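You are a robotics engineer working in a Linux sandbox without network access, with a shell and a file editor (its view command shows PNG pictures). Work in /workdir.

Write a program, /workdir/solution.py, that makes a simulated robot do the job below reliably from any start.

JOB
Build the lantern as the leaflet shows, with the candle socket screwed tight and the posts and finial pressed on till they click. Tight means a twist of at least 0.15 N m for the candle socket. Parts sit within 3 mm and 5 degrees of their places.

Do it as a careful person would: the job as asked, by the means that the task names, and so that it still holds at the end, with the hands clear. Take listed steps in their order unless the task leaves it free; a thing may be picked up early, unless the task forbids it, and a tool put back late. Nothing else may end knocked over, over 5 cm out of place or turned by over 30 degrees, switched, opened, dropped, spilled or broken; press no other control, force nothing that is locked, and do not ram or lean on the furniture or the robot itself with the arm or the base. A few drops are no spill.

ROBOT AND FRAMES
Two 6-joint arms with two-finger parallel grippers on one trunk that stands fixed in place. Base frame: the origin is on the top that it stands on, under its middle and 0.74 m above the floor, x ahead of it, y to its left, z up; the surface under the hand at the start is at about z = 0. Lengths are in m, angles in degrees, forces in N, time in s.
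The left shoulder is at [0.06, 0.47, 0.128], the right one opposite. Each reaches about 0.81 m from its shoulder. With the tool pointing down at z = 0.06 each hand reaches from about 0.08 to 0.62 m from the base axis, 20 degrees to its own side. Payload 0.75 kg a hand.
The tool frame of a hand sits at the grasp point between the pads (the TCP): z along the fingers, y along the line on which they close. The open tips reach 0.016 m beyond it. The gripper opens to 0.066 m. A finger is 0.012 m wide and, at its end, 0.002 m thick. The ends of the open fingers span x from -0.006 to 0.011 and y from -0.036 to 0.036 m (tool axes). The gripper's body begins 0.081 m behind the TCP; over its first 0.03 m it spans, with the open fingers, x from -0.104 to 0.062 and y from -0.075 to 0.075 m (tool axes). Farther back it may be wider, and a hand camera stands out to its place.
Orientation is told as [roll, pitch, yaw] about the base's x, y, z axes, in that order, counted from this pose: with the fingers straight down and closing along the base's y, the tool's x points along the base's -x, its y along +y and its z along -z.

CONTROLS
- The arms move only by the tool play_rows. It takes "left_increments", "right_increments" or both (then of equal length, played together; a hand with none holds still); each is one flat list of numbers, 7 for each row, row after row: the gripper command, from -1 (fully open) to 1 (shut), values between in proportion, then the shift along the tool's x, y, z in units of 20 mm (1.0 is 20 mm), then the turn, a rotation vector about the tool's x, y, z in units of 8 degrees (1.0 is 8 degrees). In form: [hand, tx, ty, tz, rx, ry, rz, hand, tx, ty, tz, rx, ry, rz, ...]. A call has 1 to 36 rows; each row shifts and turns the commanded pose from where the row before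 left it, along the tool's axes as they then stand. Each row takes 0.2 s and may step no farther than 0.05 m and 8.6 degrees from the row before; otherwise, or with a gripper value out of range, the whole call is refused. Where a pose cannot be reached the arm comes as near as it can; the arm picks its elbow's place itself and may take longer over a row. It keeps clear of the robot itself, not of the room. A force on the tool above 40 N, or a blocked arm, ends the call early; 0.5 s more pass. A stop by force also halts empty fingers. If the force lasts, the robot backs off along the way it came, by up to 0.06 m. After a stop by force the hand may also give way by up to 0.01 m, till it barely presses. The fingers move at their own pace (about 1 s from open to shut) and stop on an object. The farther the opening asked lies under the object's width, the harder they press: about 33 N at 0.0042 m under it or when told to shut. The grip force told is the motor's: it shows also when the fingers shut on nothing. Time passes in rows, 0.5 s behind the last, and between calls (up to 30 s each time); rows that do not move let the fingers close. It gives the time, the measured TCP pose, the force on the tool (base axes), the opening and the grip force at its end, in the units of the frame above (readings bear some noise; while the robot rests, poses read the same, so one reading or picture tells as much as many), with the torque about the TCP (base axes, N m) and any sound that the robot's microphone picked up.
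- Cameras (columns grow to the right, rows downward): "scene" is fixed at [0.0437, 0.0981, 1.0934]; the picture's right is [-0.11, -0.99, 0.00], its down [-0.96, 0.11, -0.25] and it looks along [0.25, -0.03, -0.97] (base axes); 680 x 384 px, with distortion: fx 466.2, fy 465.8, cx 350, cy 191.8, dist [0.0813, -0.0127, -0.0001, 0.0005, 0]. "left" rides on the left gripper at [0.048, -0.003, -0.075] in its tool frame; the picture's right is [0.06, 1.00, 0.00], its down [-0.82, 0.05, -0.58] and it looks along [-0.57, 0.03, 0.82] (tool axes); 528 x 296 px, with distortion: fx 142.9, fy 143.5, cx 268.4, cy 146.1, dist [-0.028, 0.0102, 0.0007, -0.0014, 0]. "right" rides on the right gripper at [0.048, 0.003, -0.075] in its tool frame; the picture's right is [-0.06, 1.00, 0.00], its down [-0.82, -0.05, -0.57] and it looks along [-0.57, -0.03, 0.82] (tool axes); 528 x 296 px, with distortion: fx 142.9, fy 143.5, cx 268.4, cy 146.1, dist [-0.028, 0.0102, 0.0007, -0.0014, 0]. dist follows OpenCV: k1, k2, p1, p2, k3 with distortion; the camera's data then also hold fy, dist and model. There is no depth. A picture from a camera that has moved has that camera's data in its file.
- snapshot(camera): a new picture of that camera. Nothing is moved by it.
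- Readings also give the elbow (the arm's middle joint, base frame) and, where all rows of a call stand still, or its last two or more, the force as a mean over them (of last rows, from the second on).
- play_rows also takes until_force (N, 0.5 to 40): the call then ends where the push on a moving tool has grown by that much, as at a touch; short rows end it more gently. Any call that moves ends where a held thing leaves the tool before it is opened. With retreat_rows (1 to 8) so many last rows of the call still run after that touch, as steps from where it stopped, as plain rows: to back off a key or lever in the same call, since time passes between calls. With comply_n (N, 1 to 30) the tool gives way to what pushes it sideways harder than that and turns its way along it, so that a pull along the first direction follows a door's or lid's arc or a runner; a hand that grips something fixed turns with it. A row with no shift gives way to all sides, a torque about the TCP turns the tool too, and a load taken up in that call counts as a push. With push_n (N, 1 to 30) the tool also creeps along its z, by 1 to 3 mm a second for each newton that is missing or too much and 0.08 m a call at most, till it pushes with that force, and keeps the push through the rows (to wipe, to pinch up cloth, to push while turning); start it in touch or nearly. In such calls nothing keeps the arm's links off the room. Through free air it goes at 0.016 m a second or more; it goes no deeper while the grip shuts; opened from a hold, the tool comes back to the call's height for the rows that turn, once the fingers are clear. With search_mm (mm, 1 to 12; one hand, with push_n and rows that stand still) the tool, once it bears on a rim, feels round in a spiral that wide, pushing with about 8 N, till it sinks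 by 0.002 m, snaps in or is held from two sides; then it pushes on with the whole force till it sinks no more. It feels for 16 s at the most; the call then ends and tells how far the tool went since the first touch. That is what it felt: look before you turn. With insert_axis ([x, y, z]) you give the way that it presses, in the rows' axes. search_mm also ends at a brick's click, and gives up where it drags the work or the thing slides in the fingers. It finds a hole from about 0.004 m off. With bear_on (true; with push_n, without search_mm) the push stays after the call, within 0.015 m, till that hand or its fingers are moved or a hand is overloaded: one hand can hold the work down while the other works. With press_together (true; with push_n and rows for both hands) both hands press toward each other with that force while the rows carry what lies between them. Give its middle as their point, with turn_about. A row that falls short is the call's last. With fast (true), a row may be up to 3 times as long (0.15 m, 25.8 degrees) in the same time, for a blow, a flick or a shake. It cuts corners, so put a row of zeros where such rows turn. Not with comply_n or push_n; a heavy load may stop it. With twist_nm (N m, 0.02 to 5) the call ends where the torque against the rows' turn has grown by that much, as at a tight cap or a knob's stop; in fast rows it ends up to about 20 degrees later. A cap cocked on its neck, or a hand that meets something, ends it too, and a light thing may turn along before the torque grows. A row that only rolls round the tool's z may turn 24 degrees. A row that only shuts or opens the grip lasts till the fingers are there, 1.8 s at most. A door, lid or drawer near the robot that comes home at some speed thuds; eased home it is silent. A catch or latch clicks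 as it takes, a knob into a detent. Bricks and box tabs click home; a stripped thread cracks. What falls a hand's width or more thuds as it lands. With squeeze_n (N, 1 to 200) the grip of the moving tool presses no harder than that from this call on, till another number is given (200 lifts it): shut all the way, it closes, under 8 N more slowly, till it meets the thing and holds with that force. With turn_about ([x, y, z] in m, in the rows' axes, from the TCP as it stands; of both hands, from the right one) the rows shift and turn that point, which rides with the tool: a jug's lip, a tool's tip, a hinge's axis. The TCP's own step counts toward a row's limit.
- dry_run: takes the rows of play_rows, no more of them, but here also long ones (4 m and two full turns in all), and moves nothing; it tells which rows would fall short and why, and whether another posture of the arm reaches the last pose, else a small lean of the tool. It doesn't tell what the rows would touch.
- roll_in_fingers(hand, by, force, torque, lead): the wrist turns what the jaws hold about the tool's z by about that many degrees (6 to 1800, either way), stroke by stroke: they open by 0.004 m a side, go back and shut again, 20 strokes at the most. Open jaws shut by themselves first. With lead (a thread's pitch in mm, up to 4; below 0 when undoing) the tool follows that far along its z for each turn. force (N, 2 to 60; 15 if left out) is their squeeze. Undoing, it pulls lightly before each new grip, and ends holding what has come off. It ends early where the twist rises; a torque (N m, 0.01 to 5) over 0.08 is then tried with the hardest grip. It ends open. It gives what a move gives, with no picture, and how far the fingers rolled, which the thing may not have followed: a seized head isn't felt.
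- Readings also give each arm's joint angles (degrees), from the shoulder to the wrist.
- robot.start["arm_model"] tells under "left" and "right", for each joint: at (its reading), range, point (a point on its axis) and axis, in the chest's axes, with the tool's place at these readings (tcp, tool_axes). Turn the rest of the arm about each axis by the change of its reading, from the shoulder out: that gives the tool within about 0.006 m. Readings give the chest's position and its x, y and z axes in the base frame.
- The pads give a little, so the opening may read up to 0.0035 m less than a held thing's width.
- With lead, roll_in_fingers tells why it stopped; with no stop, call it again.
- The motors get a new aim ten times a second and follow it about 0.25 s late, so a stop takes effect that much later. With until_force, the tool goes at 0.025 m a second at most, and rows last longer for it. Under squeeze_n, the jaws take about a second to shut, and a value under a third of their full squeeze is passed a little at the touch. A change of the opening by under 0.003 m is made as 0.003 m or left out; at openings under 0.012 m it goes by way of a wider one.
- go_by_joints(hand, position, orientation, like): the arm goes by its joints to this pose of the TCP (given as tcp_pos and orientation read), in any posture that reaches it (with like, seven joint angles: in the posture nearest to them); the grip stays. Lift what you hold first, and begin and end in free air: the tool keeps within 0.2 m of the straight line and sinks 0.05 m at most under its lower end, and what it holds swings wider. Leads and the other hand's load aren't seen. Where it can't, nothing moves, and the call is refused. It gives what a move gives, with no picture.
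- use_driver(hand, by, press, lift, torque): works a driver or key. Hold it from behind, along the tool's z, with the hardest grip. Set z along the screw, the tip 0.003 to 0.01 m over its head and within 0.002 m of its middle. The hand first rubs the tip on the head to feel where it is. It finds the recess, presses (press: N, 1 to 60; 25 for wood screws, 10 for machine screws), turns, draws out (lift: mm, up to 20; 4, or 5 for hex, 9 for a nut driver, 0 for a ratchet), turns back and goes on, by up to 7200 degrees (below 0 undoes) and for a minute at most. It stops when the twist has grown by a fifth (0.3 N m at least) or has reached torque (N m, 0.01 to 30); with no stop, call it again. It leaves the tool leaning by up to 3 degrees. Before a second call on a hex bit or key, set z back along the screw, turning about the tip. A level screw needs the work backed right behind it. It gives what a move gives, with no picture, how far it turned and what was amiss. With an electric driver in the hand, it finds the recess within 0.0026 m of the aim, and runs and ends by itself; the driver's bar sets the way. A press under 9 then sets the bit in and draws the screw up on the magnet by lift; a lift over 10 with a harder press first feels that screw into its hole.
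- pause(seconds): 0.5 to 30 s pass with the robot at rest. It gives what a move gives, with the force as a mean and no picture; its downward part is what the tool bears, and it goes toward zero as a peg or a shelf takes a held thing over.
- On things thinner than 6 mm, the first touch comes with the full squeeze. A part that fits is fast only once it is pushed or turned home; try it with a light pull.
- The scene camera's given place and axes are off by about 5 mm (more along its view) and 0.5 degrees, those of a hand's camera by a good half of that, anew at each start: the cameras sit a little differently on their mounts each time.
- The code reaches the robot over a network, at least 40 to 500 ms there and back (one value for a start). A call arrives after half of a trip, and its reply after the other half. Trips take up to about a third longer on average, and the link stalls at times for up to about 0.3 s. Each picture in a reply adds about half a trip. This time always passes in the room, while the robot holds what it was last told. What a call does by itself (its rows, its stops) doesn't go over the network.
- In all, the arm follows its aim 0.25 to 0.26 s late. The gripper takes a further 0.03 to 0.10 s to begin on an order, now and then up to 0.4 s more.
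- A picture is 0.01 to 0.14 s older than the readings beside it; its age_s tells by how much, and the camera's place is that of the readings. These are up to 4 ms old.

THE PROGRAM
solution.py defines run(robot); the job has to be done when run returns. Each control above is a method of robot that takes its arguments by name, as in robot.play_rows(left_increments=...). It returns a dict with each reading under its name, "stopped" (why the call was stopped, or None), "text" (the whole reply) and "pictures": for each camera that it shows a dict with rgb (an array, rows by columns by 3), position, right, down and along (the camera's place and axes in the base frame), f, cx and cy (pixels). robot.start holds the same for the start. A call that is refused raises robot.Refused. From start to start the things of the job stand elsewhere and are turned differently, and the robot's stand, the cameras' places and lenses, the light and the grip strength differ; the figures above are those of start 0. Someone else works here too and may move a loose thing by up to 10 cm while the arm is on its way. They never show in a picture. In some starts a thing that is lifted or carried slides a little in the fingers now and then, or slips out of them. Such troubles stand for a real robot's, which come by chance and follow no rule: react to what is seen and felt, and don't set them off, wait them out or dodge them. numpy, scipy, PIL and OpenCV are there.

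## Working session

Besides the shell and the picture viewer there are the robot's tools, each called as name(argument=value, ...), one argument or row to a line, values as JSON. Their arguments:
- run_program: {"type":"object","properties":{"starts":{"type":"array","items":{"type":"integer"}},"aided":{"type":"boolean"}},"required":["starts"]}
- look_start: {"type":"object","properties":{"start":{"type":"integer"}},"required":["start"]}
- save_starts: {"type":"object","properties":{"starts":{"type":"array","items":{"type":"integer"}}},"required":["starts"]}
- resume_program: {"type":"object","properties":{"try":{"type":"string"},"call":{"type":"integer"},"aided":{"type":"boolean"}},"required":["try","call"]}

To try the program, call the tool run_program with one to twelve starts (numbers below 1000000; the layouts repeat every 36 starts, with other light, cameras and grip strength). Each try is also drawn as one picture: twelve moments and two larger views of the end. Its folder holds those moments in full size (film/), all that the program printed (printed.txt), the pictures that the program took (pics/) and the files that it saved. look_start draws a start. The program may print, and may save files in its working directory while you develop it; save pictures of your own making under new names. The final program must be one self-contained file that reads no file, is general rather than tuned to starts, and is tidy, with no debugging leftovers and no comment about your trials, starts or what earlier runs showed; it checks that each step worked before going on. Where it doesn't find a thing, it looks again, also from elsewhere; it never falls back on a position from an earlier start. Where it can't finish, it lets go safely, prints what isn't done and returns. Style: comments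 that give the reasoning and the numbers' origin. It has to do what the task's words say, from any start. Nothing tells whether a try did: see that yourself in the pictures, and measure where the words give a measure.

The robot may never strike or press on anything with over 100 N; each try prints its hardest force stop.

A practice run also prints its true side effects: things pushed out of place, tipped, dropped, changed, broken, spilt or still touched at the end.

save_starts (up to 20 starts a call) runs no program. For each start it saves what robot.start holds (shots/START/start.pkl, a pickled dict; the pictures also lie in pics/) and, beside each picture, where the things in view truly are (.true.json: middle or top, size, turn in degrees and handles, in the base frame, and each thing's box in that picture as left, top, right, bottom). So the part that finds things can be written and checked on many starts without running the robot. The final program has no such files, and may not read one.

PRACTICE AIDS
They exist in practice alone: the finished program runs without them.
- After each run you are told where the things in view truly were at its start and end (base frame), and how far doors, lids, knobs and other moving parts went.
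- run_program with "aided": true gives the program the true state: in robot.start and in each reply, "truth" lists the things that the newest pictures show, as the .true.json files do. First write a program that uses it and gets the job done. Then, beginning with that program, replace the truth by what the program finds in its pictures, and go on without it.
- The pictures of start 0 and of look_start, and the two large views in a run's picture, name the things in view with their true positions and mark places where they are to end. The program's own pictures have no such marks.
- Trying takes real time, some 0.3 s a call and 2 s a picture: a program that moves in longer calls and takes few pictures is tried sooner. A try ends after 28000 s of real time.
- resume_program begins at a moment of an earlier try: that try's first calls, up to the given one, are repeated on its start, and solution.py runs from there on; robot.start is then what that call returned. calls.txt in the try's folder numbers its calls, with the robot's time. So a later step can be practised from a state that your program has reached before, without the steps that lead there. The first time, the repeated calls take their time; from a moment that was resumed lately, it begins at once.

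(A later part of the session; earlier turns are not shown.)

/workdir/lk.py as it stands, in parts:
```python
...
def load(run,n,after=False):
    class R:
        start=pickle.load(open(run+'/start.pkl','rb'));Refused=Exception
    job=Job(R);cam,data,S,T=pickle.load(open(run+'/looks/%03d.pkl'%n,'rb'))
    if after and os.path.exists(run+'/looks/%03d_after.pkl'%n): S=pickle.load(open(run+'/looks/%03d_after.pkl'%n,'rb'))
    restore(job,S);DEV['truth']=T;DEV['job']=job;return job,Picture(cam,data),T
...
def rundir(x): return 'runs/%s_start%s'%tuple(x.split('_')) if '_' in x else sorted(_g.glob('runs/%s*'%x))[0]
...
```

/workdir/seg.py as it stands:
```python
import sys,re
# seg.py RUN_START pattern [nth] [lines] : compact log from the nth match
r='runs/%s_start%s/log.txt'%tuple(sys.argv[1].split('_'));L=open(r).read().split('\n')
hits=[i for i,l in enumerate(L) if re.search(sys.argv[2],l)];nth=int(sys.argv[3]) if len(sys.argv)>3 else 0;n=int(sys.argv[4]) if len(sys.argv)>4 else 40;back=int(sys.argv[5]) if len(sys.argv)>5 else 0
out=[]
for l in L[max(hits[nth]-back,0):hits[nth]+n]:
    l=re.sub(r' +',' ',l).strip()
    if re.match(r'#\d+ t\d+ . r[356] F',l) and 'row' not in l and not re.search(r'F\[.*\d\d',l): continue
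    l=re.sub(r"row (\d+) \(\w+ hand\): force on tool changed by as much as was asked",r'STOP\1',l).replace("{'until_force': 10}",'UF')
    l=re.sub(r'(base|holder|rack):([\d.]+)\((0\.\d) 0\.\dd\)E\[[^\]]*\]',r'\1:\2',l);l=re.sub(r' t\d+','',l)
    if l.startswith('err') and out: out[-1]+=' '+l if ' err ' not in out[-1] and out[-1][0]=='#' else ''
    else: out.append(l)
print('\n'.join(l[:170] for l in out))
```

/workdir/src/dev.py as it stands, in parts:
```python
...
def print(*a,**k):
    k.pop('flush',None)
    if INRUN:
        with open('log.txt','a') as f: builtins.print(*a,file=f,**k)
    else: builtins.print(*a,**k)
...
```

```bash
cd /workdir && cat src/dev.py build.py nt.sh ends.py
```

```text
# ======== DEV HOOKS ========
import pickle, os, time, json, builtins, traceback
SHORT={'lantern base':'base','drip dish':'dish','lantern candle':'candle','candle socket':'socket','roof finial':'finial','tin roof':'roof','top frame':'frame','post holder':'holder','pane holder':'rack','grooved post':'post'}
DEV=dict(n=0,k=0,truth=None,t=0,known={})
np.set_printoptions(linewidth=200,suppress=True,precision=1)
INRUN='/runs/' in os.getcwd()
def print(*a,**k):
    k.pop('flush',None)
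    if INRUN:
        with open('log.txt','a') as f: builtins.print(*a,file=f,**k)
    else: builtins.print(*a,**k)
def note(*a):
    print(*a)
    if INRUN:
        with open('notes.txt','a') as f: builtins.print('t%.0f #%d k%d'%(DEV['t'],DEV['n'],DEV['k']),*a,file=f)
class Spy:
    def __init__(s,robot): s.r=robot;s.start=robot.start;s.Refused=robot.Refused
    def __getattr__(s,name):
        def f(**k):
            DEV['n']+=1
            r=getattr(s.r,name)(**k)
            if 'truth' in r: DEV['truth']=r['truth']
            if name!='snapshot':
                DEV['t']=r['time']
                h=k.get('hand') or ('left' if 'left_increments' in k else 'right')
                o={a:(np.round(b,2).tolist() if isinstance(b,list) else b) for a,b in k.items() if 'incre' not in a and a!='hand'}
                extra={a:b for a,b in r.items() if not any(t in a for t in('tcp_pos','orientation','force','torque','width','joint','elbow','chest','text','time','truth','pictures','stopped','stops so'))}
                line='  #%d t%.0f %s r%d %s F%s w%.1f %s %s'%(DEV['n'],r['time'],h[0],len(k.get(h+'_increments',[]))//7,o or '',np.round(r.get(h+'_mean force',r[h+'_contact_force'])).astype(int),r[h+'_width']*1e3,(r['stopped'] or '').split(';')[0].replace('stopped in ','').replace('the ',''),extra or '')
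                if 'twist_nm' in k: line+=' Mz %.2f'%r[h+'_ft_torque'][2]
                hard=(r['stopped'] and not ('asked' in r['stopped'])) or extra.keys()-{'heard'} or (r.get('heard') and 'snap' not in str(r.get('heard')))
                (note if hard else print)(line)
                with open('texts.txt','a') as t: t.write('#%d %s\n%s\n'%(DEV['n'],name,r['text']))
            return r
        return f
def state_of(job):
    w=job.world;nm=lambda p:p if p is None or isinstance(p,str) else '@'+p.name
    return dict(state=w.state.copy(),spread=w.spread.copy(),bodies={k:(nm(b.parent),b.local,b.fast) for k,b in w.bodies.items()},joints=dict(w.joints),width=dict(w.width),
      arms={k:dict(getattr(job.arms,k)) for k in('aim','opening')},n=DEV['n'],k=DEV['k'],sides=job.sides,confirmed={b.name:v for b,v in job.eyes.confirmed.items()})
def restore(job,S):
    w=job.world;w.state,w.spread=S['state'].copy(),S['spread'].copy();w.joints.update(S['joints']);w.width.update(S['width'])
    for k,(p,l,f) in S['bodies'].items(): b=w.bodies[k];b.parent=w.bodies[p[1:]] if p and p[0]=='@' else p;b.local=l;b.fast=f
    for k,v in S['arms'].items(): getattr(job.arms,k).update(v)
    job.sides=S['sides'];job.eyes.confirmed={w.bodies[k]:S['confirmed'][k] if isinstance(S['confirmed'],dict) else 0 for k in S['confirmed']}
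    DEV['n'],DEV['k']=S['n'],S['k']
def wrap(cls,name):
    def deco(g):
        f=getattr(cls,name);setattr(cls,name,lambda self,*a,**k:g(f,self,*a,**k))
    return deco
def twist_txt(a,b): return '[%.1f %.1f %.1f]mm [%.1f %.1f %.1f]d'%(*(a[:3,3]-b[:3,3])/MM,*spin_of(a[:3,:3]@b[:3,:3].T)/DEG)
lean=lambda T:int(round(np.arccos(np.clip(-T[2,2],-1,1))/DEG*(1 if T[2,0]<=1e-6 else -1)))
def truths():
    T=DEV['truth'] or [];return list(T.values()) if isinstance(T,dict) else T
def short_of(t): return SHORT.get(t['name'],t['name'])
MID=dict(base=26,dish=6,socket=19.5,candle=30.5,post=63.5,frame=6.5,roof=39.5,finial=17,holder=12,rack=17)
def centre(w,b): return carry(w.pose(b),[0,0,MID.get(b.name.split()[0],64)*MM])
def truth_of(w,b):
    c=[t for t in truths() if short_of(t)==b.name.rstrip(' 1234')]
    return min(c,key=lambda t:np.linalg.norm(t['centre']-centre(w,b))) if c else None
def err_txt(job,b):
    w=job.world
    if not b.known or not job.base.known: return ''
    t=truth_of(w,b)
    if t is None: return ''
    if b.name!='base':
        e=centre(w,b)-t['centre'];B=DEV['known'].get('base')
        if B is not None and np.linalg.norm(B-t['centre'])<.4: e=e-(centre(w,job.base)-B)
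    else: DEV['known']['base']=np.array(t['centre']);e=centre(w,b)-t['centre']
    return 'E[%.1f %.1f %.1f]'%tuple(e/MM)
INJ={2001:{'candle':'tilt','finial':'mid'},2002:{'post1':'mid','frame':'rise'},2003:{'candle':'tilt','post3':'mid'},2004:{'post2':'mid','roof':'mid'},
 2005:{'candle':'mid','post4':'mid'},2006:{'socket':'mid','frame':'mid'},2007:{'dish':'mid','post1':'rise','finial':'rise'},2008:{'candle':'tilt','yellow':'rise','finial':'table'}}
if INRUN:
  @wrap(Eyes,'snapshot')
  def _(f,self,camera):
    data=self.arms.call('snapshot',camera=camera)
    if data.get('heard') or DEV['k']==0: note('snapshot keys',list(data),data.get('heard'),data['text'][-200:] if DEV['k'] else '')
    picture=Picture(camera,data['pictures'][camera])
    if camera in HANDS: self.world.read_joints(camera,solve(camera,picture.given@inverse(self.world.seat[camera])))
    DEV['k']+=1;os.makedirs('looks',exist_ok=True)
    pickle.dump((camera,data['pictures'][camera],state_of(DEV['job']),data.get('truth')),open('looks/%03d.pkl'%DEV['k'],'wb'))
    for t in truths():
        n=short_of(t)
        if n in('base','holder','rack'):
            old=DEV['known'].get(n+'_');DEV['known'][n+'_']=(np.array(t['centre']),t['yaw'])
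            if old and (np.linalg.norm(old[0]-t['centre'])>.0035 or abs(old[1]-t['yaw'])>2.5): note('   TRUE MOVE',n,(t['centre']-old[0])/MM,t['yaw']-old[1])
    return picture
  @wrap(Eyes,'look')
  def _(f,self,hands,*bodies,**k):
    w=self.world;k0=DEV['k'];before={b:(b.local.copy()) for b in bodies if b is not None and b.local is not None}
    r=f(self,hands,*bodies,**k)
    print('  look%d %s'%(k0+1,''.join(h[0] for h in hands)),' '.join('%s:%.2f(%.1f %.1fd)%s'%(b.name.replace(' pane','').replace(' ',''),v,miss(before[b],b.local)[0]/MM,miss(before[b],b.local)[1]/DEG,err_txt(DEV['job'],b)) for b,v in r.items() if b in before and v is not None and b.local is not None))
    for n in range(k0+1,DEV['k']+1): pickle.dump(state_of(DEV['job']),open('looks/%03d_after.pkl'%n,'wb'))
    return r
  @wrap(Search,'place')
  def _(f,self,area,*a,**k):
    t=time.process_time();r=f(self,area,*a,**k);b=self.body;T=truth_of(self.world,b) if r else None
    e=np.linalg.norm((centre(self.world,b)-T['centre'])[:2])/MM if T else -1
    (note if (e>32 and r) or (r and DEV.get('step') and self.picture.camera=='scene') else print)('  search',b.name,self.picture.camera,'k%d'%DEV['k'],r,'m%.2f'%(self.merit(1) if r else 0),'err %.0f'%e,'%.0fs'%(time.process_time()-t))
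    return r
  @wrap(Eyes,'find')
  def _(f,self,body): print(' FIND',body.name);return f(self,body)
  for _n in('travel','slide'):
    @wrap(Arms,_n)
    def _(f,self,hand,tool,*a,**k):
        n0=DEV['n'];r=f(self,hand,tool,*a,**k)
        if DEV['n']>n0: print('     err',twist_txt(self.world.pose(hand),tool))
        return r
  @wrap(Arms,'sink')
  def _(f,self,*a):
    r=f(self,*a);(note if r>5.5*MM else print)('   short %.1f'%(r/MM));return r
  @wrap(Job,'take')
  def _(f,self,part,how,plan):
    print('TAKE',part.name,plan.hand,'lean',lean(self.world.pose(part)@plan.grip),'cost %.1f'%plan.cost);f(self,part,how,plan)
    me=int(os.getcwd().split('start')[-1].split('_')[0]);todo=INJ.get(me,{});where=todo.pop(part.name.split()[0]+(str(1+sum(p.fast for p in self.posts)) if part in self.posts else ''),None)
    if where:
        w,a,h=self.world,self.arms,plan.hand;P=w.pose(part);low=self.eyes.marks(part)[:,2].min();note('INJECT',part.name,where)
        if where in('mid','tilt'):
            way=(w.pose(self.base)-P)[:3,3]*(1,1,0);way=unit(way)*min(.3*np.linalg.norm(way),.07)
            try: a.travel(h,pose(way+.02*UP)@w.pose(h)@pose(axes=turn(1,(30 if where=='tilt' else 0)*DEG)))
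            except Trouble as e: note('inj',e)
        elif where!='rise':
            spot=carry(w.pose(self.base),(.05,.012,.036+.03)) if where=='base' else min(free_spots(w,part),key=lambda s:np.linalg.norm(s-P[:3,3]))+.055*UP
            if where=='base': spot=min((carry(w.pose(self.base)@pose(axes=turn(2,q)),(.05,.012,.036+.03)) for q in SQUARE),key=lambda s:np.linalg.norm(s-SHOULDER[h]))
            c=self.eyes.marks(part).mean(0);a.travel(h,pose(spot-(c[0],c[1],low))@w.pose(h))
        a.grip(h,min(how.width+8*MM,OPEN));a.grip(h,0)
        raise Trouble('a move was cut short: the held thing left the tool (injected)')
  @wrap(Job,'set_down')
  def _(f,self,part,how,carrier,place):
    (print if carrier else note)('SET',part.name,'on',carrier and carrier.name,'lean',lean(self.world.pose(carrier)@place@inverse(part.local)));return f(self,part,how,carrier,place)
  @wrap(Job,'astray')
  def _(f,self,part,carrier,place):
    r=f(self,part,carrier,place)
    if r!=DEV.get('ast') and (DEV.get('ast') is None or abs(r-DEV['ast'])>1e-5): print('   astray %.1f'%(r/MM),twist_txt(self.world.pose(part),self.world.pose(carrier)@place)) if r<.05 else 0
    DEV['ast']=r;return r
  @wrap(Job,'slid')
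  def _(f,self,part,how,goal):
    d=twist_txt(inverse(part.local),self.held[1]);r=f(self,part,how,goal)
    if r: note('   SLID',part.name,d)
    return r
  @wrap(Job,'lower')
  def _(f,self,part,*a):
    r=f(self,part,*a)
    if not r: note('   NOT IN',part.name)
    return r
  @wrap(Job,'centre_roof')
  def _(f,self,hand):
    a=self.world.pose(hand);n=DEV['n'];f(self,hand);w=self.world
    note('   CENTRE',(w.pose(self.roof)-w.pose(self.base))[:2,3]/MM,err_txt(self,self.roof),'moved',(w.pose(hand)-a)[:3,3]/MM,DEV['n']-n-2)
  @wrap(Job,'sweep')
  def _(f,self): r=f(self);print('SWEEP',r[0],r[2]/DEG);return r
  @wrap(Job,'recover')
  def _(f,self,trouble,regrip):
    note('TROUBLE',trouble,'regrip' if regrip else '')
    if not isinstance(trouble,Trouble): note('BUG',''.join(traceback.format_exception(trouble)))
    return f(self,trouble,regrip)
  def run(robot):
    robot=Spy(robot);first=0;me=os.getcwd().split('start')[-1].split('_')[0]
    R=json.load(open('/workdir/resume.json')) if os.path.exists('/workdir/resume.json') and robot.start['time']>0 else None
    if R: robot.start=pickle.load(open('/workdir/runs/%s/start.pkl'%R[0],'rb'))
    job=DEV['job']=Job(robot)
    if R: restore(job,pickle.load(open('/workdir/runs/%s/cp_%d.pkl'%tuple(R),'rb')));first=R[1]+1
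    pickle.dump(dict(robot.start),open('start.pkl','wb'))
    try:
      for i,(name,step) in list(enumerate(job.steps()))[first:]:
        DEV['step']=i
        if not job.attempt(step): note('GAVE UP',name);builtins.print('GAVE UP',name);break
        pickle.dump(state_of(job),open('cp_%d.pkl'%i,'wb'));note('== %d'%i,name,'cpu %.0f'%time.process_time())
        if os.path.exists('/workdir/STOP'): break
      job.finish()
    except Exception: note('CRASH',traceback.format_exc());builtins.print('CRASH')
    job.eyes.snapshot('scene')
import glob,sys
parts=sorted(glob.glob('/workdir/src/[0-9]*.py'))+['/workdir/src/%s.py'%a for a in sys.argv[1:]]
s='\n\n'.join(open(p).read().strip('\n')+'\n' for p in parts)
compile(s,'solution.py','exec');open('/workdir/solution.py','w').write(s);print(len(s.splitlines()),'lines')
#!/bin/bash
# nt.sh RUN : compact notes
for d in runs/$1_*; do echo "--- $d"; grep -v "k1   search\|snapshot keys" $d/notes.txt | sed -E 's/^t([0-9]+) #([0-9]+) k([0-9]+) +/\1 #\2 k\3 /; s/ cpu [0-9]+//; s/== ([0-9]+) .*/=\1/' | awk '/ =[0-9]+$/{printf "%s(t%s) ",$4,$1; e=1; next} {if(e)print ""; e=0; print substr($0,1,170)} END{print ""}'; done
# ends.py RUN.. : true offsets over time
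import pickle,glob,sys,numpy as np,re
np.set_printoptions(precision=1,suppress=True,linewidth=200)
for r in sum((sorted(glob.glob('runs/%s_*'%x)) for x in sys.argv[1:]),[]):
    last={};rows=[];fs=sorted(f for f in glob.glob(r+'/looks/*.pkl') if 'after' not in f);inner={}
    for f in fs:
        T=pickle.load(open(f,'rb'))[3] or [];T=list(T.values()) if isinstance(T,dict) else T
        now={t['name']:np.array(t['centre'])*1e3 for t in T};last.update(now)
        for k in('drip dish','candle socket','lantern candle'):
            if k in now and 'lantern base' in now: inner[k]=now[k]-now['lantern base']*(1,1,0)
        if 'tin roof' in now and abs(now['tin roof'][2]-209)<1.5 and 'top frame' in last:
            B=last['lantern base'];s='f%s r%s%s'%((last['top frame']-B)[:2],(now['tin roof']-B)[:2],'*' if abs(last['roof finial'][2]-254)<1.5 else '')
            if not rows or rows[-1]!=s: rows.append(s)
    L=[l for l in open(r+'/log.txt') if 'twist_nm' in l]
    print(r[5:].replace('start',''),' | '.join(rows).replace('.',''),'||',*[str(v).replace('.','') for v in inner.values()],[re.search(r'Mz (\S+)',l)[1] for l in L[-3:]],len(L))
```

```bash
cd /workdir && sed -n 1,270p src/30_vision.py
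```

```text
# ---------------------------------------------------------------------------------- pictures

class Picture:
    def __init__(self, camera, data):
        self.camera = camera
        left, _, right = np.linalg.svd(np.array([data["right"], data["down"], data["along"]]).T)
        self.given = pose(data["position"], left @ right)
        self.focal = np.array([data["f"], data.get("fy", data["f"])])
        self.centre = np.array([data["cx"], data["cy"]])
        self.dist = np.array(data.get("dist", [0] * 5), float)
        self.rgb = np.asarray(data["rgb"], np.float32)
        self.light = (self.rgb / 255) ** 2.2    # a blurred edge is symmetric in light, not in levels
        self.size = np.array(self.rgb.shape[1::-1])
        self.tint = self.tints(0.6)

    def tints(self, blur):
        """The three colour measures of the palette. Their steps across an edge do not depend on the
        light's strength or cast; the 12 keeps the grain of dark pixels from counting as colour."""
        r, g, b = np.moveaxis(np.log(cv2.GaussianBlur(self.rgb, (0, 0), blur) + 12), 2, 0)
        return np.dstack([g, r - g, g - b])

    def pixels(self, points):
        """Where points given in the camera's frame show."""
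        x, y = np.moveaxis(points[..., :2] / np.maximum(points[..., 2:], 1e-3), -1, 0)
        r2 = np.minimum(x * x + y * y, 6)
        k1, k2, p1, p2, k3 = self.dist
        gain = 1 + r2 * (k1 + r2 * (k2 + r2 * k3))
        return np.stack([x * gain + 2 * p1 * x * y + p2 * (r2 + 2 * x * x),
                         y * gain + p1 * (r2 + 2 * y * y) + 2 * p2 * x * y], -1) * self.focal + self.centre

    def rays(self, pixels):
        """Unit directions of pixels, in the camera's frame."""
        matrix = np.array([[self.focal[0], 0, self.centre[0]], [0, self.focal[1], self.centre[1]], [0, 0, 1]])
        flat = cv2.undistortPointsIter(np.asarray(pixels, float).reshape(-1, 1, 2), matrix, self.dist,
                                       None, None, (cv2.TERM_CRITERIA_COUNT, 12, 0)).reshape(-1, 2)
        return unit(np.c_[flat, np.ones(len(flat))])

    def inside(self, pixels, margin=4):
        return ((pixels > margin) & (pixels < self.size - 1 - margin)).all(axis=-1)


def sample(image, pixels, mode=cv2.INTER_LINEAR):
    """Values of an image at a two-dimensional array of pixels."""
    return cv2.remap(image, pixels.astype(np.float32), None, mode, borderMode=cv2.BORDER_REPLICATE)


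def step_tests():
    """For each pair of materials, the weights that turn the colour step between them into 1 and no
    step into 0 (Fisher's discriminant), and whether the two differ enough to tell its sign."""
    step = MEANS[:, None] - MEANS[None]
    covariance = np.eye(3) * (SPREADS[:, None] ** 2 + SPREADS[None] ** 2)[..., None]
    covariance[0] += np.outer(SHADE, SHADE)
    covariance[1:, 0] += np.outer(SHADE, SHADE)
    weights = np.linalg.solve(covariance, step[..., None])[..., 0]
    distinct = (weights * step).sum(axis=2)
    signed = distinct > 1.6**2
    # Shade only darkens, so the candle's top is the brighter even against things of nearly its colour.
    top, alike = MATERIALS.index("lit wax"), [MATERIALS.index("table"), MATERIALS.index("wax")]
    signed[top, alike] = signed[alike, top] = True
    return weights / np.maximum(distinct, 1e-6)[..., None], signed


STEP_WEIGHTS, STEP_SIGNED = step_tests()


def first_hits(scene, eye, rays, shrink=0.0):
    """Distance to and material of what each ray meets first among (shape, pose) pairs."""
    depth, material = np.full(len(rays), np.inf), np.zeros(len(rays), int)
    for shape, frame in scene:
        offset = frame[:3, 3] - eye
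        near = np.flatnonzero(np.linalg.norm(np.cross(rays, offset), axis=1) < shape.radius)
        if len(near):
            d, m = shape.cast(-offset @ frame[:3, :3], rays[near] @ frame[:3, :3], shrink)
            closer = d < depth[near]
            depth[near[closer]], material[near[closer]] = d[closer], m[closer]
    return depth, material


def hidden(scene, eye, points, margin=0.01):
    """The share of some points that lie more than a margin behind something."""
    depth = first_hits(scene, eye, unit(points - eye))[0]
    return np.sum(depth < np.linalg.norm(points - eye, axis=1) - margin) / max(len(points), 1)


class Edges:
    """The edges that a picture should show of some shapes that move as one, with the colour step
    expected at each. The parts are (shape, pose on the frame) pairs; they may hide each other."""
    SIDE = 1.25     # px to either side of an edge at which its colours are read: just past the blur

    def __init__(self, picture, camera, parts, frame, scene, margin=4):
        self.picture = picture
        eye, outlines = camera[:3, 3], []
        scene = scene + [(shape, frame @ local) for shape, local in parts]
        for index, (shape, local) in enumerate(parts):
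            seen_from = carry(inverse(frame @ local), eye)
            step = 2.5 * max(np.linalg.norm(seen_from) - shape.radius / 2, 0.07) / picture.focal[0]
            points, along, lines = shape.outline(seen_from, step)
            outlines.append((carry(local, points), along @ local[:3, :3].T, lines * len(parts) + index))
        self.local, self.along, self.line = map(np.concatenate, zip(*outlines))
        self.project(camera, frame)
        self.keep(picture.inside(self.pixel, margin) & (self.seen[:, 2] > 0.015) & (self.stretch > 0.25))
        if len(self):
            rays = carry(frame, self.local) - eye
            self.keep(first_hits(scene, eye, unit(rays), 0.3 * MM)[0] > np.linalg.norm(rays, axis=1))
        self.signed, self.weights = np.zeros(len(self), bool), np.zeros((len(self), 3))
        self.crease, self.between = self.signed, np.zeros((len(self), 2), int)
        if len(self):
            sides = np.vstack([self.pixel + self.SIDE * self.normal, self.pixel - self.SIDE * self.normal])
            a, b = first_hits(scene, eye, picture.rays(sides) @ camera[:3, :3].T)[1].reshape(2, -1)
            self.signed, self.weights, self.crease = STEP_SIGNED[a, b], STEP_WEIGHTS[a, b], a == b
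            self.between = np.c_[a, b]
            usable = np.zeros(len(self), bool)
            for index, (shape, _) in enumerate(parts):
                vague = [MATERIALS.index("robot")] + [kind for kind in shape.materials if MATERIALS[kind] in MOTLEY]
                usable |= ((self.line % len(parts) == index) & np.isin(self.between, shape.materials).any(axis=1)
                           & ~np.isin(self.between, vague).any(axis=1) & (shape.creases | ~self.crease))
            self.keep(usable)

    def __len__(self):
        return len(self.local)

    def keep(self, which):
        for name, value in list(vars(self).items()):
            if isinstance(value, np.ndarray):
                setattr(self, name, value[which])

    def worth(self):
        """What each point counts. Those on one line err alike, so a line counts as six at most."""
        return np.minimum(6 / np.bincount(self.line)[self.line], 1)

    def project(self, camera, frame):
        """Pixels and normals of the edges, and how the pixels move with a twist of the shape."""
        relative = inverse(camera) @ frame
        self.seen = carry(relative, self.local)
        self.pixel = self.picture.pixels(self.seen)
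        slope = np.stack([self.picture.pixels(self.seen + 1e-5 * axis) - self.pixel
                          for axis in camera[:3, :3]], axis=2) / 1e-5
        arm = self.local @ frame[:3, :3].T
        self.motion = np.concatenate([slope, np.cross(arm[:, None], slope)], axis=2)
        tangent = np.einsum("nij,nj->ni", slope, self.along @ frame[:3, :3].T)
        self.stretch = np.linalg.norm(tangent, axis=1) * self.seen[:, 2] / self.picture.focal[0]
        self.normal = unit(tangent)[:, ::-1] * (-1, 1)

    def response(self, tint, pixels, side):
        """How much of the expected step shows (1 is all) for rows of trial pixels, one per edge."""
        step = sample(tint, pixels + side * self.normal) - sample(tint, pixels - side * self.normal)
        # Where the sign is unknown, a step of a fifth in brightness or a tenth in hue counts in full.
        plain = np.linalg.norm(step * (5, 10, 8), axis=2)
        return np.where(self.signed, (step * self.weights).sum(axis=2), plain)

    def score(self, tint, pixels, side):
        full = np.where(self.signed, 1.0, np.where(self.crease, 0.3, 0.7)) * self.worth()
        return np.clip(self.response(tint, pixels, side), -0.3, 1) @ full / full.sum()

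    def likeness(self, tint, covered, pixels, side):
        """A score for a search far and wide, for which both sides of an edge must also have their
        materials' colours. The tint is taken against the table's; covered pixels count as a miss."""
        merit = np.clip(self.response(tint, pixels, side), 0, 1)
        for sign, material in zip((1, -1), self.between.T):
            # The blur mixes about a quarter of the other side in.
            spread = np.hypot(SPREADS[material], 0.25 * (MEANS[self.between[:, 0]] - MEANS[self.between[:, 1]]))
            off = (sample(tint, pixels + sign * side * self.normal) - MEANS[material]) / spread
            shade = SHADE / spread * (material == 0)[:, None]
            explained = np.maximum((off * shade).sum(axis=2), 0) ** 2 / (1 + np.square(shade).sum(axis=1))
            merit *= np.clip(1.5 - (np.square(off).sum(axis=2) - explained) / 10, 0, 1)
        counts = np.where(self.crease, 0.3, 1)
        return (merit * (sample(covered, pixels, cv2.INTER_NEAREST) == 0)) @ counts / counts.sum()

    def measure(self, reach):
        """Offset in px of each edge along its normal, to a fraction of a pixel, and the trust in it."""
        offsets = np.arange(-reach - 0.75, reach + 0.76, 0.25)
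        line = self.pixel + offsets[:, None, None] * self.normal
        across = 0.7 * self.normal[:, ::-1] * (1, -1)
        light = sum(sample(self.picture.light, line + k * across, cv2.INTER_CUBIC) for k in (-1, 0, 1)) / 3
        slope = np.linalg.norm(light[4:] - light[:-4], axis=2)
        levels = 255 * np.maximum(light, 0) ** (1 / 2.2)
        contrast = np.linalg.norm(levels[5:-1] - levels[1:-5], axis=2)
        peak = (slope[1:-1] >= slope[:-2]) & (slope[1:-1] > slope[2:])
        offsets = offsets[3:-3]
        trust = np.clip(self.response(self.picture.tint, line[3:-3], self.SIDE) / 0.6, 0, 1) * peak
        trust *= np.clip(contrast / 8, 0, 1)        # the grain alone makes slopes of 2 to 4 levels
        best = (trust * np.sqrt(contrast) * np.exp(-(offsets[:, None] / reach) ** 2)).argmax(axis=0)
        each = np.arange(len(self))
        before, top, after = (slope[best + k, each] for k in range(3))
        fine = 0.125 * (before - after) / np.minimum(before - 2 * top + after, -1e-9)
        return offsets[best] + np.clip(fine, -0.2, 0.2), trust[best, each]


# ---------------------------------------------------------------------------------- what is where

# Between flat pads a part can slide along them and swivel, but hardly anything else.
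SLIDING = np.array([1 * MM, 0.1 * MM, 1 * MM, 0.1 * DEG, 1.0 * DEG, 0.1 * DEG])
MATCH = 0.55        # the share of its edges that must match for a thing to count as seen


def seen(share):
    return share is not None and share >= MATCH


class Body:
    """A thing with a pose relative to its parent: the table (None), a hand, or another body."""

    def __init__(self, name, shape, block, rests, turned=False, slender=False, wobble=0.15, rough=0):
        self.name, self.shape, self.block = name, shape, block
        self.rests = rests      # the poses in which it can lie, each with the turn after which it repeats
        self.turned = turned    # whether it is round where it is gripped
        self.slender = slender  # whether the hand that holds it sees it end-on
        self.wobble = wobble    # how far, in degrees, it can rock between the pads
        self.rough = rough      # how far, in mm, it may differ from its shape with all that is on it
        self.parent, self.local = None, None        # no pose until it is found
        self.haze = Shape()     # the room to keep out of until then
        self.fast = False       # whether it has become one with its parent

    @property
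    def known(self):
        return self.local is not None and (not isinstance(self.parent, Body) or self.parent.known)

    @property
    def large(self):
        return self.shape.radius > 0.07 and not self.slender

    @property
    def flat(self):
        return self.slender and np.ptp(self.shape.corners, axis=0).min() < 5 * MM

    @property
    def root(self):
        return self.parent.root if isinstance(self.parent, Body) else self

    @property
    def give(self):
        """The ways in which it can move unseen, each by about a millimetre."""
        if self.parent in HANDS:
            return SLIDING + self.wobble * DEG * np.array([0, 0, 0, 1, 0, 1])
        if self.slender and self.parent and not self.parent.rough:
            return doubt(0.3, 0.1, 0.2, 1)      # in the lantern's grooves
        return doubt(1, 1, 1) if self.parent else doubt(1, 0, 0.1 / self.shape.radius, 0)


class World:
    """A Kalman filter over the poses of the things and the errors of arms and cameras."""
    # Joint offsets that turn the hand by the told 2 to 6 degrees; the wrist's are the largest.
    OFFSET = np.array([1.0, 0.8, 0.8, 2.2, 1.5, 2.2]) * DEG
    # Each arm as a whole also stands a few millimetres off its told place.
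    FOOT = np.array([4 * MM, 3 * MM, 2 * MM, 0.25 * DEG, 0.25 * DEG, 0.05 * DEG])
    # What fixed offsets do not explain (sag and play); it is forgotten as the arm moves on.
    PLAY = np.array([0.7 * MM] * 3 + [0.2 * DEG] * 3)
    MOUNT = np.array([3 * MM] * 3 + [0.3 * DEG] * 3)
    SCENE = np.array([5 * MM, 5 * MM, 10 * MM] + [0.5 * DEG] * 3)

    def __init__(self, start):
        self.state, self.spread = np.zeros(0), np.zeros((0, 0))
        self.bodies = {}
        self.random = np.random.default_rng(0)
        self.offset, self.foot, self.play, self.mount, self.seat, self.joints, self.width = ({} for _ in range(7))
        for hand in HANDS:
            self.offset[hand], self.foot[hand] = self.grow(self.OFFSET), self.grow(self.FOOT)
            self.play[hand], self.mount[hand] = self.grow(self.PLAY), self.grow(self.MOUNT)
            self.seat[hand] = inverse(read_pose(start, hand)) @ Picture(hand, start["pictures"][hand]).given
            self.joints[hand] = solve(hand, read_pose(start, hand))
            self.width[hand] = start[hand + "_width"]
        self.mount["scene"], self.slack = self.grow(self.SCENE), self.grow(np.zeros(6))
        self.seat["scene"] = Picture("scene", start["pictures"]["scene"]).given
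        self.stand, self.limbs = stand_shape(), limb_shapes()
        self.barred = {hand: [] for hand in HANDS}      # joints to which an arm would not go

    def grow(self, sigma):
        count = len(self.state)
        self.state, self.spread = np.pad(self.state, (0, 6)), np.pad(self.spread, (0, 6))
        self.spread[count:, count:] = np.diag(np.square(sigma))
```

```bash
cd /workdir && sed -n 270,540p src/30_vision.py; cat lk.py
```

```text
        self.spread[count:, count:] = np.diag(np.square(sigma))
        return slice(count, count + 6)

    def add(self, name, shape, *rests, **traits):
        self.bodies[name] = Body(name, shape, self.grow(np.zeros(6)), rests, **traits)
        return self.bodies[name]

    def save(self):
        return self.state.copy(), self.spread.copy(), [(body, body.parent, body.local) for body in self.bodies.values()]

    def restore(self, saved):
        self.state, self.spread = saved[0].copy(), saved[1].copy()
        for body, parent, local in saved[2]:
            body.parent, body.local = parent, local

    def put(self, body, local, sigma, parent=None):
        """Starts a body's pose afresh."""
        body.local, body.parent = local, parent
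        self.spread[body.block], self.spread[:, body.block] = 0, 0
        self.loosen(body, sigma)

    def spot(self, body, frame, sigma, camera):
        """Starts a body's pose afresh, on the table where a camera shows it. If that camera is off,
        the body is off with it."""
        self.put(body, frame, sigma)
        camera = self.camera(camera)
        slopes, ray = self.relative((frame, 0), camera)[:3], frame[:3, 3] - camera[0][:3, 3]
        change = np.eye(len(self.state))
        change[body.block][:3] -= slopes - np.outer(ray / ray[2], slopes[2])
        self.spread = change @ self.spread @ change.T

    def loosen(self, body, sigma):
        """Allows for a shift and a turn, in the parent's axes; what a hand holds turns about the grip."""
        root = (lever(body.local[:3, 3]) if body.parent in HANDS else np.eye(6)) * sigma
        self.spread[body.block, body.block] += root @ root.T

    def read_joints(self, hand, joints):
        kept = np.exp(-np.abs(joints - self.joints[hand]).sum() / (40 * DEG))
        self.joints[hand], block = joints, self.play[hand]
        self.state[block] *= kept
        self.spread[block] *= kept
        self.spread[:, block] *= kept
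        self.spread[block, block] += np.diag(self.PLAY**2) * (1 - kept**2)

    def footing(self, hand):
        return nudged(pose(SHOULDER[hand]), self.state[self.foot[hand]]) @ pose(-SHOULDER[hand])

    def locate(self, thing):
        """True pose of a body, a hand's tool or the table, and how it twists with the state."""
        slopes = np.zeros((6, len(self.state)))
        if thing is None:
            return np.eye(4), slopes
        if thing in HANDS:
            joints = self.joints[thing] + self.state[self.offset[thing]]
            tool = self.footing(thing) @ forward(thing, joints)
            slopes[:, self.offset[thing]], slopes[:, self.play[thing]] = jacobian(thing, joints), np.eye(6)
            slopes[:, self.foot[thing]] = lever(tool[:3, 3] - SHOULDER[thing])
            return nudged(tool, self.state[self.play[thing]]), slopes
        return self.riding(thing.parent, thing.local, thing.block)

    def riding(self, parent, local, block):
        carrier, slopes = self.locate(parent)
        frame = carrier @ local
        slopes = lever(frame[:3, 3] - carrier[:3, 3]) @ slopes
        slopes[:, block] += both(carrier[:3, :3])
        return frame, slopes

    def camera(self, name):
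        block = self.mount[name]
        return self.riding(name if name in HANDS else None, nudged(self.seat[name], self.state[block]), block)

    def pose(self, thing):
        return self.locate(thing)[0]

    def relative(self, thing, other):
        """Slopes of one (pose, slopes) pair's twist against another's, in the base frame's axes."""
        return thing[1] - lever(thing[0][:3, 3] - other[0][:3, 3]) @ other[1]

    def hand_over(self, body, parent, sigma):
        """Gives a body a new parent where it now is; sigma is how far it may shift as that happens."""
        own, carrier = self.locate(body), self.locate(parent)
        change = np.eye(len(self.state))
        change[body.block] = both(carrier[0][:3, :3].T) @ self.relative(own, carrier)
        self.spread = change @ self.spread @ change.T
        body.local, body.parent = inverse(carrier[0]) @ own[0], parent
        self.loosen(body, sigma)

    def clasp(self, body, hand, grip):
        """Gives a body to the hand that has shut on it. The pads centre it and square it to
        themselves, to within its wobble; along them it stays where it was seen to be."""
        before, meant = inverse(self.pose(hand)) @ self.pose(body), inverse(grip)
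        rolled = np.zeros(6)
        if body.turned:
            meant = meant @ pose(axes=turn(2, spin_of(meant[:3, :3].T @ before[:3, :3])[2]))
            rolled[3:] = meant[:3, 2] * 1.5 * DEG
        off = before @ inverse(meant)
        self.put(body, pose(off[:3, 3] * (1, 0, 1), turn(1, spin_of(off[:3, :3])[1])) @ meant, np.zeros(6), hand)
        self.loosen(body, body.give)
        rolled = lever(body.local[:3, 3]) @ rolled
        self.spread[body.block, body.block] += np.outer(rolled, rolled)

    def correct(self, change):
        self.state += change
        for body in self.bodies.values():
            if body.local is not None:
                body.local = nudged(body.local, change[body.block])

    def joints_for(self, hand, tool):
        """The joint readings at which the tool truly has this pose."""
        play, tool = self.state[self.play[hand]], np.array(tool)
        tool[..., :3, :3] = spin(-play[3:]) @ tool[..., :3, :3]
        tool[..., :3, 3] -= play[:3]
        return solve(hand, inverse(self.footing(hand)) @ tool) - self.state[self.offset[hand]]

    def bars(self, hand, joints):
        """Which of some rows of joints lie near those to which the arm would not go."""
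        return (np.abs(joints[..., None, :] - np.reshape(self.barred[hand], (-1, 6))).max(axis=-1) < 12 * DEG).any(axis=-1)

    def links(self, hand, joints):
        return self.footing(hand) @ links(hand, joints + self.state[self.offset[hand]])

    def arm(self, hand, joints):
        """An arm's parts as (shape, pose) pairs."""
        return list(zip((*self.limbs, hand_shape(round(self.width[hand], 3))), self.links(hand, joints)))

    def load(self, hand):
        return next((body for body in self.bodies.values() if body.parent == hand and body.local is not None), None)

    def lost(self):
        return [body for body in self.bodies.values() if not body.known]

    def family(self, body, local=np.eye(4)):
        """A body and all that rides on it, each with its pose on that body."""
        return [(body, local)] + [member for child in self.bodies.values() if child.parent is body and child.local is not None
                                  for member in self.family(child, local @ child.local)]

    def scene(self, arms=HANDS, without=()):
        """All that can hide or hinder something, as (shape, pose) pairs."""
        things = [(body.shape, self.pose(body)) if body.known else (body.haze, np.eye(4))
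                  for body in self.bodies.values() if body not in without]
        for hand in arms:
            things += self.arm(hand, self.joints[hand])
        return things + [(self.stand, np.eye(4))]

    def search(self, edges, covariance):
        """The twist within the uncertainty at which the edges match best. Wide steps on a blurred
        picture come first, then ever finer ones round the best trials."""
        values, vectors = np.linalg.eigh(covariance)
        root = vectors * np.sqrt(np.maximum(values, 0))
        motion = edges.motion @ root
        wander = np.sqrt(np.square(motion).sum(axis=(1, 2)).mean())
        if wander < 0.7:
            return np.zeros(6)
        best, scale = np.zeros((1, 6)), 1.3
        while True:
            count = int(np.clip(60 * wander**2, 300, 5000)) if len(best) == 1 else 500
            trials = best[np.arange(count) % len(best)] + scale * self.random.normal(size=(count, 6))
            trials = np.vstack([best, trials])
            coarse = scale * wander > 3
            tint = edges.picture.tints(1.2) if coarse else edges.picture.tint
            pixels = edges.pixel + np.einsum("nij,tj->tni", motion, trials)
            merit = edges.score(tint, pixels, 2.0 if coarse else edges.SIDE) - 0.008 * np.square(trials).sum(axis=1)
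            best = trials[np.argsort(-merit)[:10]]
            scale *= 0.5
            if scale * wander < 0.3:
                return root @ best[0]

    def slacken(self, body, camera, rough):
        """Allows for what one view gets wrong. A camera that sees its own hand's load end-on errs by
        most of a millimetre on how that has slid, and by half a degree on how it has swivelled."""
        root = np.diag(rough * doubt(1, 0.3, 0.5))
        if body.parent == camera and body.slender:
            root = both(self.pose(camera)[:3, :3]) @ lever(body.local[:3, 3]) * SLIDING * np.repeat((0.8, 0.4), 3)
        self.state[self.slack], self.spread[self.slack], self.spread[:, self.slack] = 0, 0, 0
        self.spread[self.slack, self.slack] = root @ root.T

    def observe(self, picture, body, whole=False, least=MATCH, arms=HANDS):
        """Fits a body's edges to a picture and, if they match, lets the filter learn from it. What
        is fast on it counts too, and with whole also what stands loose on it. Returns the share of
        edges that matched, or None if too little of the body is in view."""
        def view():
            camera, own = self.camera(picture.camera), self.locate(body)
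            slopes = self.relative(own, camera)
            slopes[:, self.slack] = np.eye(6)
            return camera[0], nudged(own[0], self.state[self.slack]), slopes

        def visible(camera, frame):
            return Edges(picture, camera, [(member.shape, local) for member, local in parts], frame,
                         self.scene(arms, [member for member, _ in parts]))

        rough = max(body.rough, whole)
        parts = [(member, local) for member, local in self.family(body) if member is body or member.fast or rough]
        self.slacken(body, picture.camera, rough)
        camera, frame, slopes = view()
        edges = visible(camera, frame)
        if np.sum(~edges.crease) < 10:
            return None
        saved = self.save()
        covariance = slopes @ self.spread @ slopes.T + 1e-13 * np.eye(6)
        edges.keep(self.random.permutation(len(edges))[:150])
        total = self.spread @ slopes.T @ np.linalg.solve(covariance, self.search(edges, covariance))
        self.correct(total)
        camera, frame, slopes = view()
        edges = visible(camera, frame)
        share = 0.0
        for reach in (2.5, 2.0, 1.5, 1.5) if np.sum(~edges.crease) >= 10 else ():
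            offset, trust = edges.measure(reach)
            rows = np.einsum("ni,nij->nj", edges.normal, edges.motion)
            covariance = slopes @ self.spread @ slopes.T + 1e-13 * np.eye(6)
            # An edge point is good to 0.3 px and the shapes to 0.15 mm; 40 points count at most.
            trust = trust * np.where(edges.crease, 0.4, 1)
            worth = trust * edges.worth()
            weight = worth / (0.3**2 + (0.15 * MM * picture.focal[0] / edges.seen[:, 2]) ** 2) / max(1, worth.sum() / 40)
            twist = np.zeros(6)
            for _ in range(4):
                robust = weight / (1 + ((offset - rows @ twist) / (0.25 * reach)) ** 2)
                information = rows.T @ (robust[:, None] * rows)
                pull = np.linalg.solve(np.eye(6) + information @ covariance,
                                       rows.T @ (robust * (offset + rows @ slopes @ total)))
                twist = covariance @ pull - slopes @ total
            change = self.spread @ slopes.T @ pull - total
            total = total + change
            self.correct(change)
            share = np.average((np.abs(offset - rows @ twist) < 0.8) & (trust > 0.35), weights=edges.worth() * ~edges.crease)
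            camera, frame, slopes = view()
            edges.project(camera, frame)
        # A fit over 6 sigma from what was known is taken for a false match.
        if share < least or pull @ covariance @ pull > 36:
            self.restore(saved)
            return min(share, 0.99 * least)
        gain = self.spread @ slopes.T
        self.spread = self.spread - gain @ np.linalg.solve(np.eye(6) + information @ covariance, information) @ gain.T
        self.spread = (self.spread + self.spread.T) / 2
        return share

    def track(self, pictures, body, whole=False):
        """Observes a body that may have jumped; what is held may also have slid or swivelled a long way.
        A wider search finds false matches more easily, so it only counts where it is clearly the
        better in all the pictures together. Returns the best share among them."""
        before = self.save()
        views = [(picture, self.observe(picture, body, whole)) for picture in pictures]
        pictures, shares = ([view[k] for view in views if view[1] is not None] for k in (0, 1))
        best, bar, leaps = self.save(), sum(shares) + 0.17, [(4, 0, 0.8)]
        if body.parent in HANDS:
            leaps += [(9, 0, 0.8)] + [(4, side * angle, 0.6) for angle in (10, 19, 28, 37) for side in (1, -1)]
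        for (jump, swivel, good), order in itertools.product(leaps, [pictures, pictures[::-1]][:len(pictures)]):
            if min(shares) < good:
                self.restore(before)
                body.local = pose(axes=turn(1, swivel * DEG)) @ body.local
                self.loosen(body, jump * body.give)
                wider = [self.observe(picture, body, whole) or 0 for picture in order]
                if sum(wider) > bar and max(wider) > 0.65:
                    best, bar, shares = self.save(), sum(wider), wider
        self.restore(best)
        return max(shares, default=None)


def read_pose(reply, hand):
    axes = Rotation.from_euler("xyz", reply[hand + "_orientation"], degrees=True).as_matrix()
    return pose(reply[hand + "_tcp_pos"], axes @ FINGERS_DOWN)


# python3 lk.py RUN n1,n2,... body1,body2 [box] [b]
from dev_env import *
exec(open('src/dev.py').read())
def load(run,n,after=False):
    class R:
        start=pickle.load(open(run+'/start.pkl','rb'));Refused=Exception
    job=Job(R);cam,data,S,T=pickle.load(open(run+'/looks/%03d.pkl'%n,'rb'))
    if after and os.path.exists(run+'/looks/%03d_after.pkl'%n): S=pickle.load(open(run+'/looks/%03d_after.pkl'%n,'rb'))
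    restore(job,S);DEV['truth']=T;DEV['job']=job;return job,Picture(cam,data),T
def loadcp(run,i):
    class R:
        start=pickle.load(open(run+'/start.pkl','rb'));Refused=Exception
    job=Job(R);restore(job,pickle.load(open(run+'/cp_%d.pkl'%i,'rb')));return job
def rundir(x): return 'runs/%s_start%s'%tuple(x.split('_')) if '_' in x else sorted(_g.glob('runs/%s*'%x))[0]
def body(w,n): return next(b for k,b in w.bodies.items() if k.replace(' pane','').replace(' ','')==n)
import glob as _g
if __name__=='__main__':
    ims=[];box=int(sys.argv[4]) if len(sys.argv)>4 else 0
    items=[x.split(':') if ':' in x else (sys.argv[1],x) for x in sys.argv[2].split(',')];N=len(items);cols=min(N,4 if N in(4,7,8) else 3)
    for r,n in items:
        job,pic,T=load(rundir(r),int(n),not(len(sys.argv)>5 and sys.argv[5]=='b'));w=job.world
        B=[body(w,b) for b in sys.argv[3].split(',') if b!='-']
        s=max(1,min(6,(1500//cols)//box)) if box else (2 if N<3 else 1)
        im=draw(w,pic,[b for b in B if b.known] if '-' not in sys.argv[3] else [],s=s,box=False,flip=False)
        if box:
            b=B[-1];c=pic.pixels(carry(inverse(w.camera(pic.camera)[0])@w.pose(b),b.shape.corners.mean(0)))
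            x0,y0=np.clip(c-box/2,0,pic.size-box).astype(int);im=im[y0*s:(y0+box)*s,x0*s:(x0+box)*s]
        ims.append(im[::-1,::-1] if pic.camera!='scene' else im)
    mont(ims,'v/a.png',cols=cols if box else 1 if N<3 else 2,s=1,labels=[n for r,n in items])
```

```bash
cd /workdir && export OMP_NUM_THREADS=1 OPENBLAS_NUM_THREADS=1 && tail -22 runs/027_start2001/notes.txt | cut -c1-170; cat > t26.py <<'E'
from lk import *
import glob
for run,name in (('027_2001','roof finial'),('027_2002','grooved post'),('027_2004','grooved post'),('027_2003','grooved post'),('027_2005','grooved post')):
    r=rundir(run);last=None;print(run)
    for f in sorted(x for x in glob.glob(r+'/looks/*.pkl') if 'after' not in x):
        cam,data,S,T=pickle.load(open(f,'rb'));T=list(T.values()) if isinstance(T,dict) else T
        if cam!='scene': continue
        odd=[(tuple(np.round(np.array(t['centre'])*1e3).astype(int)),t.get('tilt'),round(t['yaw'])) for t in T if t['name']==name and (t['centre'][2]<.082)]
        if odd!=last and odd: print(' ',f[-7:-4],odd,[ (tuple(np.round(np.array(t['centre'])*1e3).astype(int)),round(t['yaw'])) for t in T if t['name'] in('lantern base','post holder')])
        last=odd
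E
python3 t26.py 2>&1 | sed 's/np.int64//g' | cut -c1-200 | head -40
```

```text
t318 #113 k36 INJECT candle tilt
t318 #113 k36 inj there is no room for the left arm
t322 #115 k36 TROUBLE a move was cut short: the held thing left the tool (injected) 
t383 #147 k49 == 3 the candle cpu 94
t426 #174 k57 == 4 the first post cpu 100
t482 #202 k65 == 5 the second post cpu 107
t525 #229 k73 == 6 the third post cpu 112
t578 #257 k81 == 7 the fourth post cpu 117
t680 #313 k104 == 8 the green and blue panes cpu 129
t793 #370 k127 == 9 the red and yellow panes cpu 139
t856 #398 k139 == 10 the top frame cpu 153
t893 #422 k151 == 11 the roof cpu 158
t913 #431 k154 INJECT finial mid
t913 #431 k154 inj there is no room for the left arm
t915 #432 k154   #432 t915 l r3  F[ 2 -1 -4] w36.4  {'heard': 'thud'}
t916 #433 k154 TROUBLE a move was cut short: the held thing left the tool (injected) 
t930 #439 k157 TROUBLE no grip takes the finial to its place regrip
t930 #441 k159 TROUBLE no grip takes the finial to its place 
t930 #443 k161 TROUBLE no grip takes the finial to its place regrip
t930 #445 k163 TROUBLE no grip takes the finial to its place 
t930 #447 k165 TROUBLE no grip takes the finial to its place regrip
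t930 #449 k167 GAVE UP the finial
027_2001
  001 [(((175), (190), (13)), 82, 43)] [(((195), (55), (26)), -95)]
  024 [(((175), (190), (13)), 82, 43)] [(((195), (55), (26)), -95), (((375), (330), (12)), -56)]
  105 [(((175), (190), (13)), 82, 43)] [(((194), (56), (26)), -96)]
  155 [(((132), (179), (14)), 110, 52)] [(((194), (56), (26)), -96), (((373), (331), (12)), -56)]
027_2002
  047 [(((300), (286), (78)), 0, -88)] [(((171), (176), (26)), 37), (((358), (248), (12)), -87)]
  111 [(((303), (197), (12)), 90, -93)] [(((171), (176), (26)), 37)]
027_2004
  067 [(((233), (193), (78)), 0, -84)] [(((92), (164), (26)), 96)]
  070 [(((309), (200), (36)), 90, -85)] [(((92), (164), (26)), 96)]
027_2003
027_2005
  090 [(((382), (334), (12)), 90, -80)] [(((228), (195), (26)), -80)]
  098 [(((382), (332), (53)), 90, -81)] [(((228), (195), (26)), -80), (((317), (457), (12)), -86)]
```

```bash
cd /workdir && python3 seg.py 027_2004 'INJECT' 1 45 2 | cut -c1-190
```

```text
Traceback (most recent call last):
  File "/workdir/seg.py", line 6, in <module>
    for l in L[max(hits[nth]-back,0):hits[nth]+n]:
                   ~~~~^^^^^
IndexError: list index out of range
```

```bash
cd /workdir && python3 seg.py 027_2004 'INJECT' 0 48 2 | cut -c1-190
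```

```text
#189 l r5 F[ 0 0 -5] w22.4 err [-0.4 -0.0 0.6]mm [0.0 0.3 -0.0]d
INJECT post 1 mid
#190 l r6 F[0 0 2] w22.4 err [1.7 -0.5 0.5]mm [0.1 -0.1 -0.4]d
#191 l r3 F[1 0 3] w31.1
a move was cut short: the held thing left the tool (injected)
TROUBLE a move was cut short: the held thing left the tool (injected)
#193 l r3 F[-1 1 1] w14.0
#194 r r3 F[ 0 0 -5] w66.1 err [2.1 -2.0 -13.4]mm [-1.9 -0.4 0.1]d
FIND post 1
#196 r r36 F[ 1 1 -2] w66.1
#197 r r10 F[4 0 4] w66.1
#198 l r14 F[ 5 -6 2] w66.1
search post 1 left k68 0 m0.00 err -1 1s
search post 1 left k68 0 m0.00 err -1 2s
look68 l base:0.93 rack:0.66(0.2 0.1d) holder:0.77 post1:0.24(0.0 0.0d)E[-0.9 1.2 -66.2] finial:0.67(0.6 0.5d)E[-0.3 2.3 0.3]
#200 l r16 F[-2 7 -1] w66.1
search post 1 left k69 0 m0.00 err -1 2s
search post 1 left k69 0 m0.00 err -1 3s
look69 l base:0.80 holder:0.54 post1:0.13(0.0 0.0d)E[-0.8 1.2 -66.2] finial:0.91(0.1 0.0d)E[0.0 2.3 0.3]
#202 l r25 F[ 1 -2 -3] w66.1
search post 1 scene k70 0 m0.00 err -1 3s
search post 1 scene k70 0 m0.00 err -1 1s
search post 1 scene k71 0 m0.00 err -1 10s
search post 1 scene k71 0 m0.00 err -1 1s
#205 r r24 F[1 2 3] w66.1
look72 r base:0.95 rack:0.97 holder:0.30(0.1 0.0d) frame:0.85(0.7 0.2d)E[3.3 2.4 -0.6] roof:0.91(0.3 0.3d)E[1.7 1.4 -0.2]
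search post 1 right k73 0 m0.00 err -1 5s
search post 1 right k73 0 m0.00 err -1 2s
#208 r r24 F[5 0 4] w66.1
#209 l r19 F[1 2 3] w66.1
look74 l
search post 1 left k75 0 m0.00 err -1 5s
search post 1 left k75 0 m0.00 err -1 0s
#212 l r11 F[-4 -4 -2] w66.1
look76 l holder:1.00
search post 1 left k77 0 m0.00 err -1 5s
search post 1 left k77 0 m0.00 err -1 0s
#215 l r36 F[ 0 2 -5] w66.1
#216 l r10 F[ 4 -6 4] w66.1
look78 l base:0.56 rack:0.65(0.1 0.4d) holder:0.76 frame:0.88(0.2 0.4d)E[3.4 2.2 -0.6]
search post 1 left k79 0.23067224931765426 m0.32 err 5 4s
search post 1 left k79 0 m0.00 err -1 1s
#219 l r36 F[-5 7 -4] w66.1
#220 l r9 F[ 0 -1 4] w66.1
search post 1 left k80 0 m0.00 err -1 1s
search post 1 left k80 0 m0.00 err -1 1s
```

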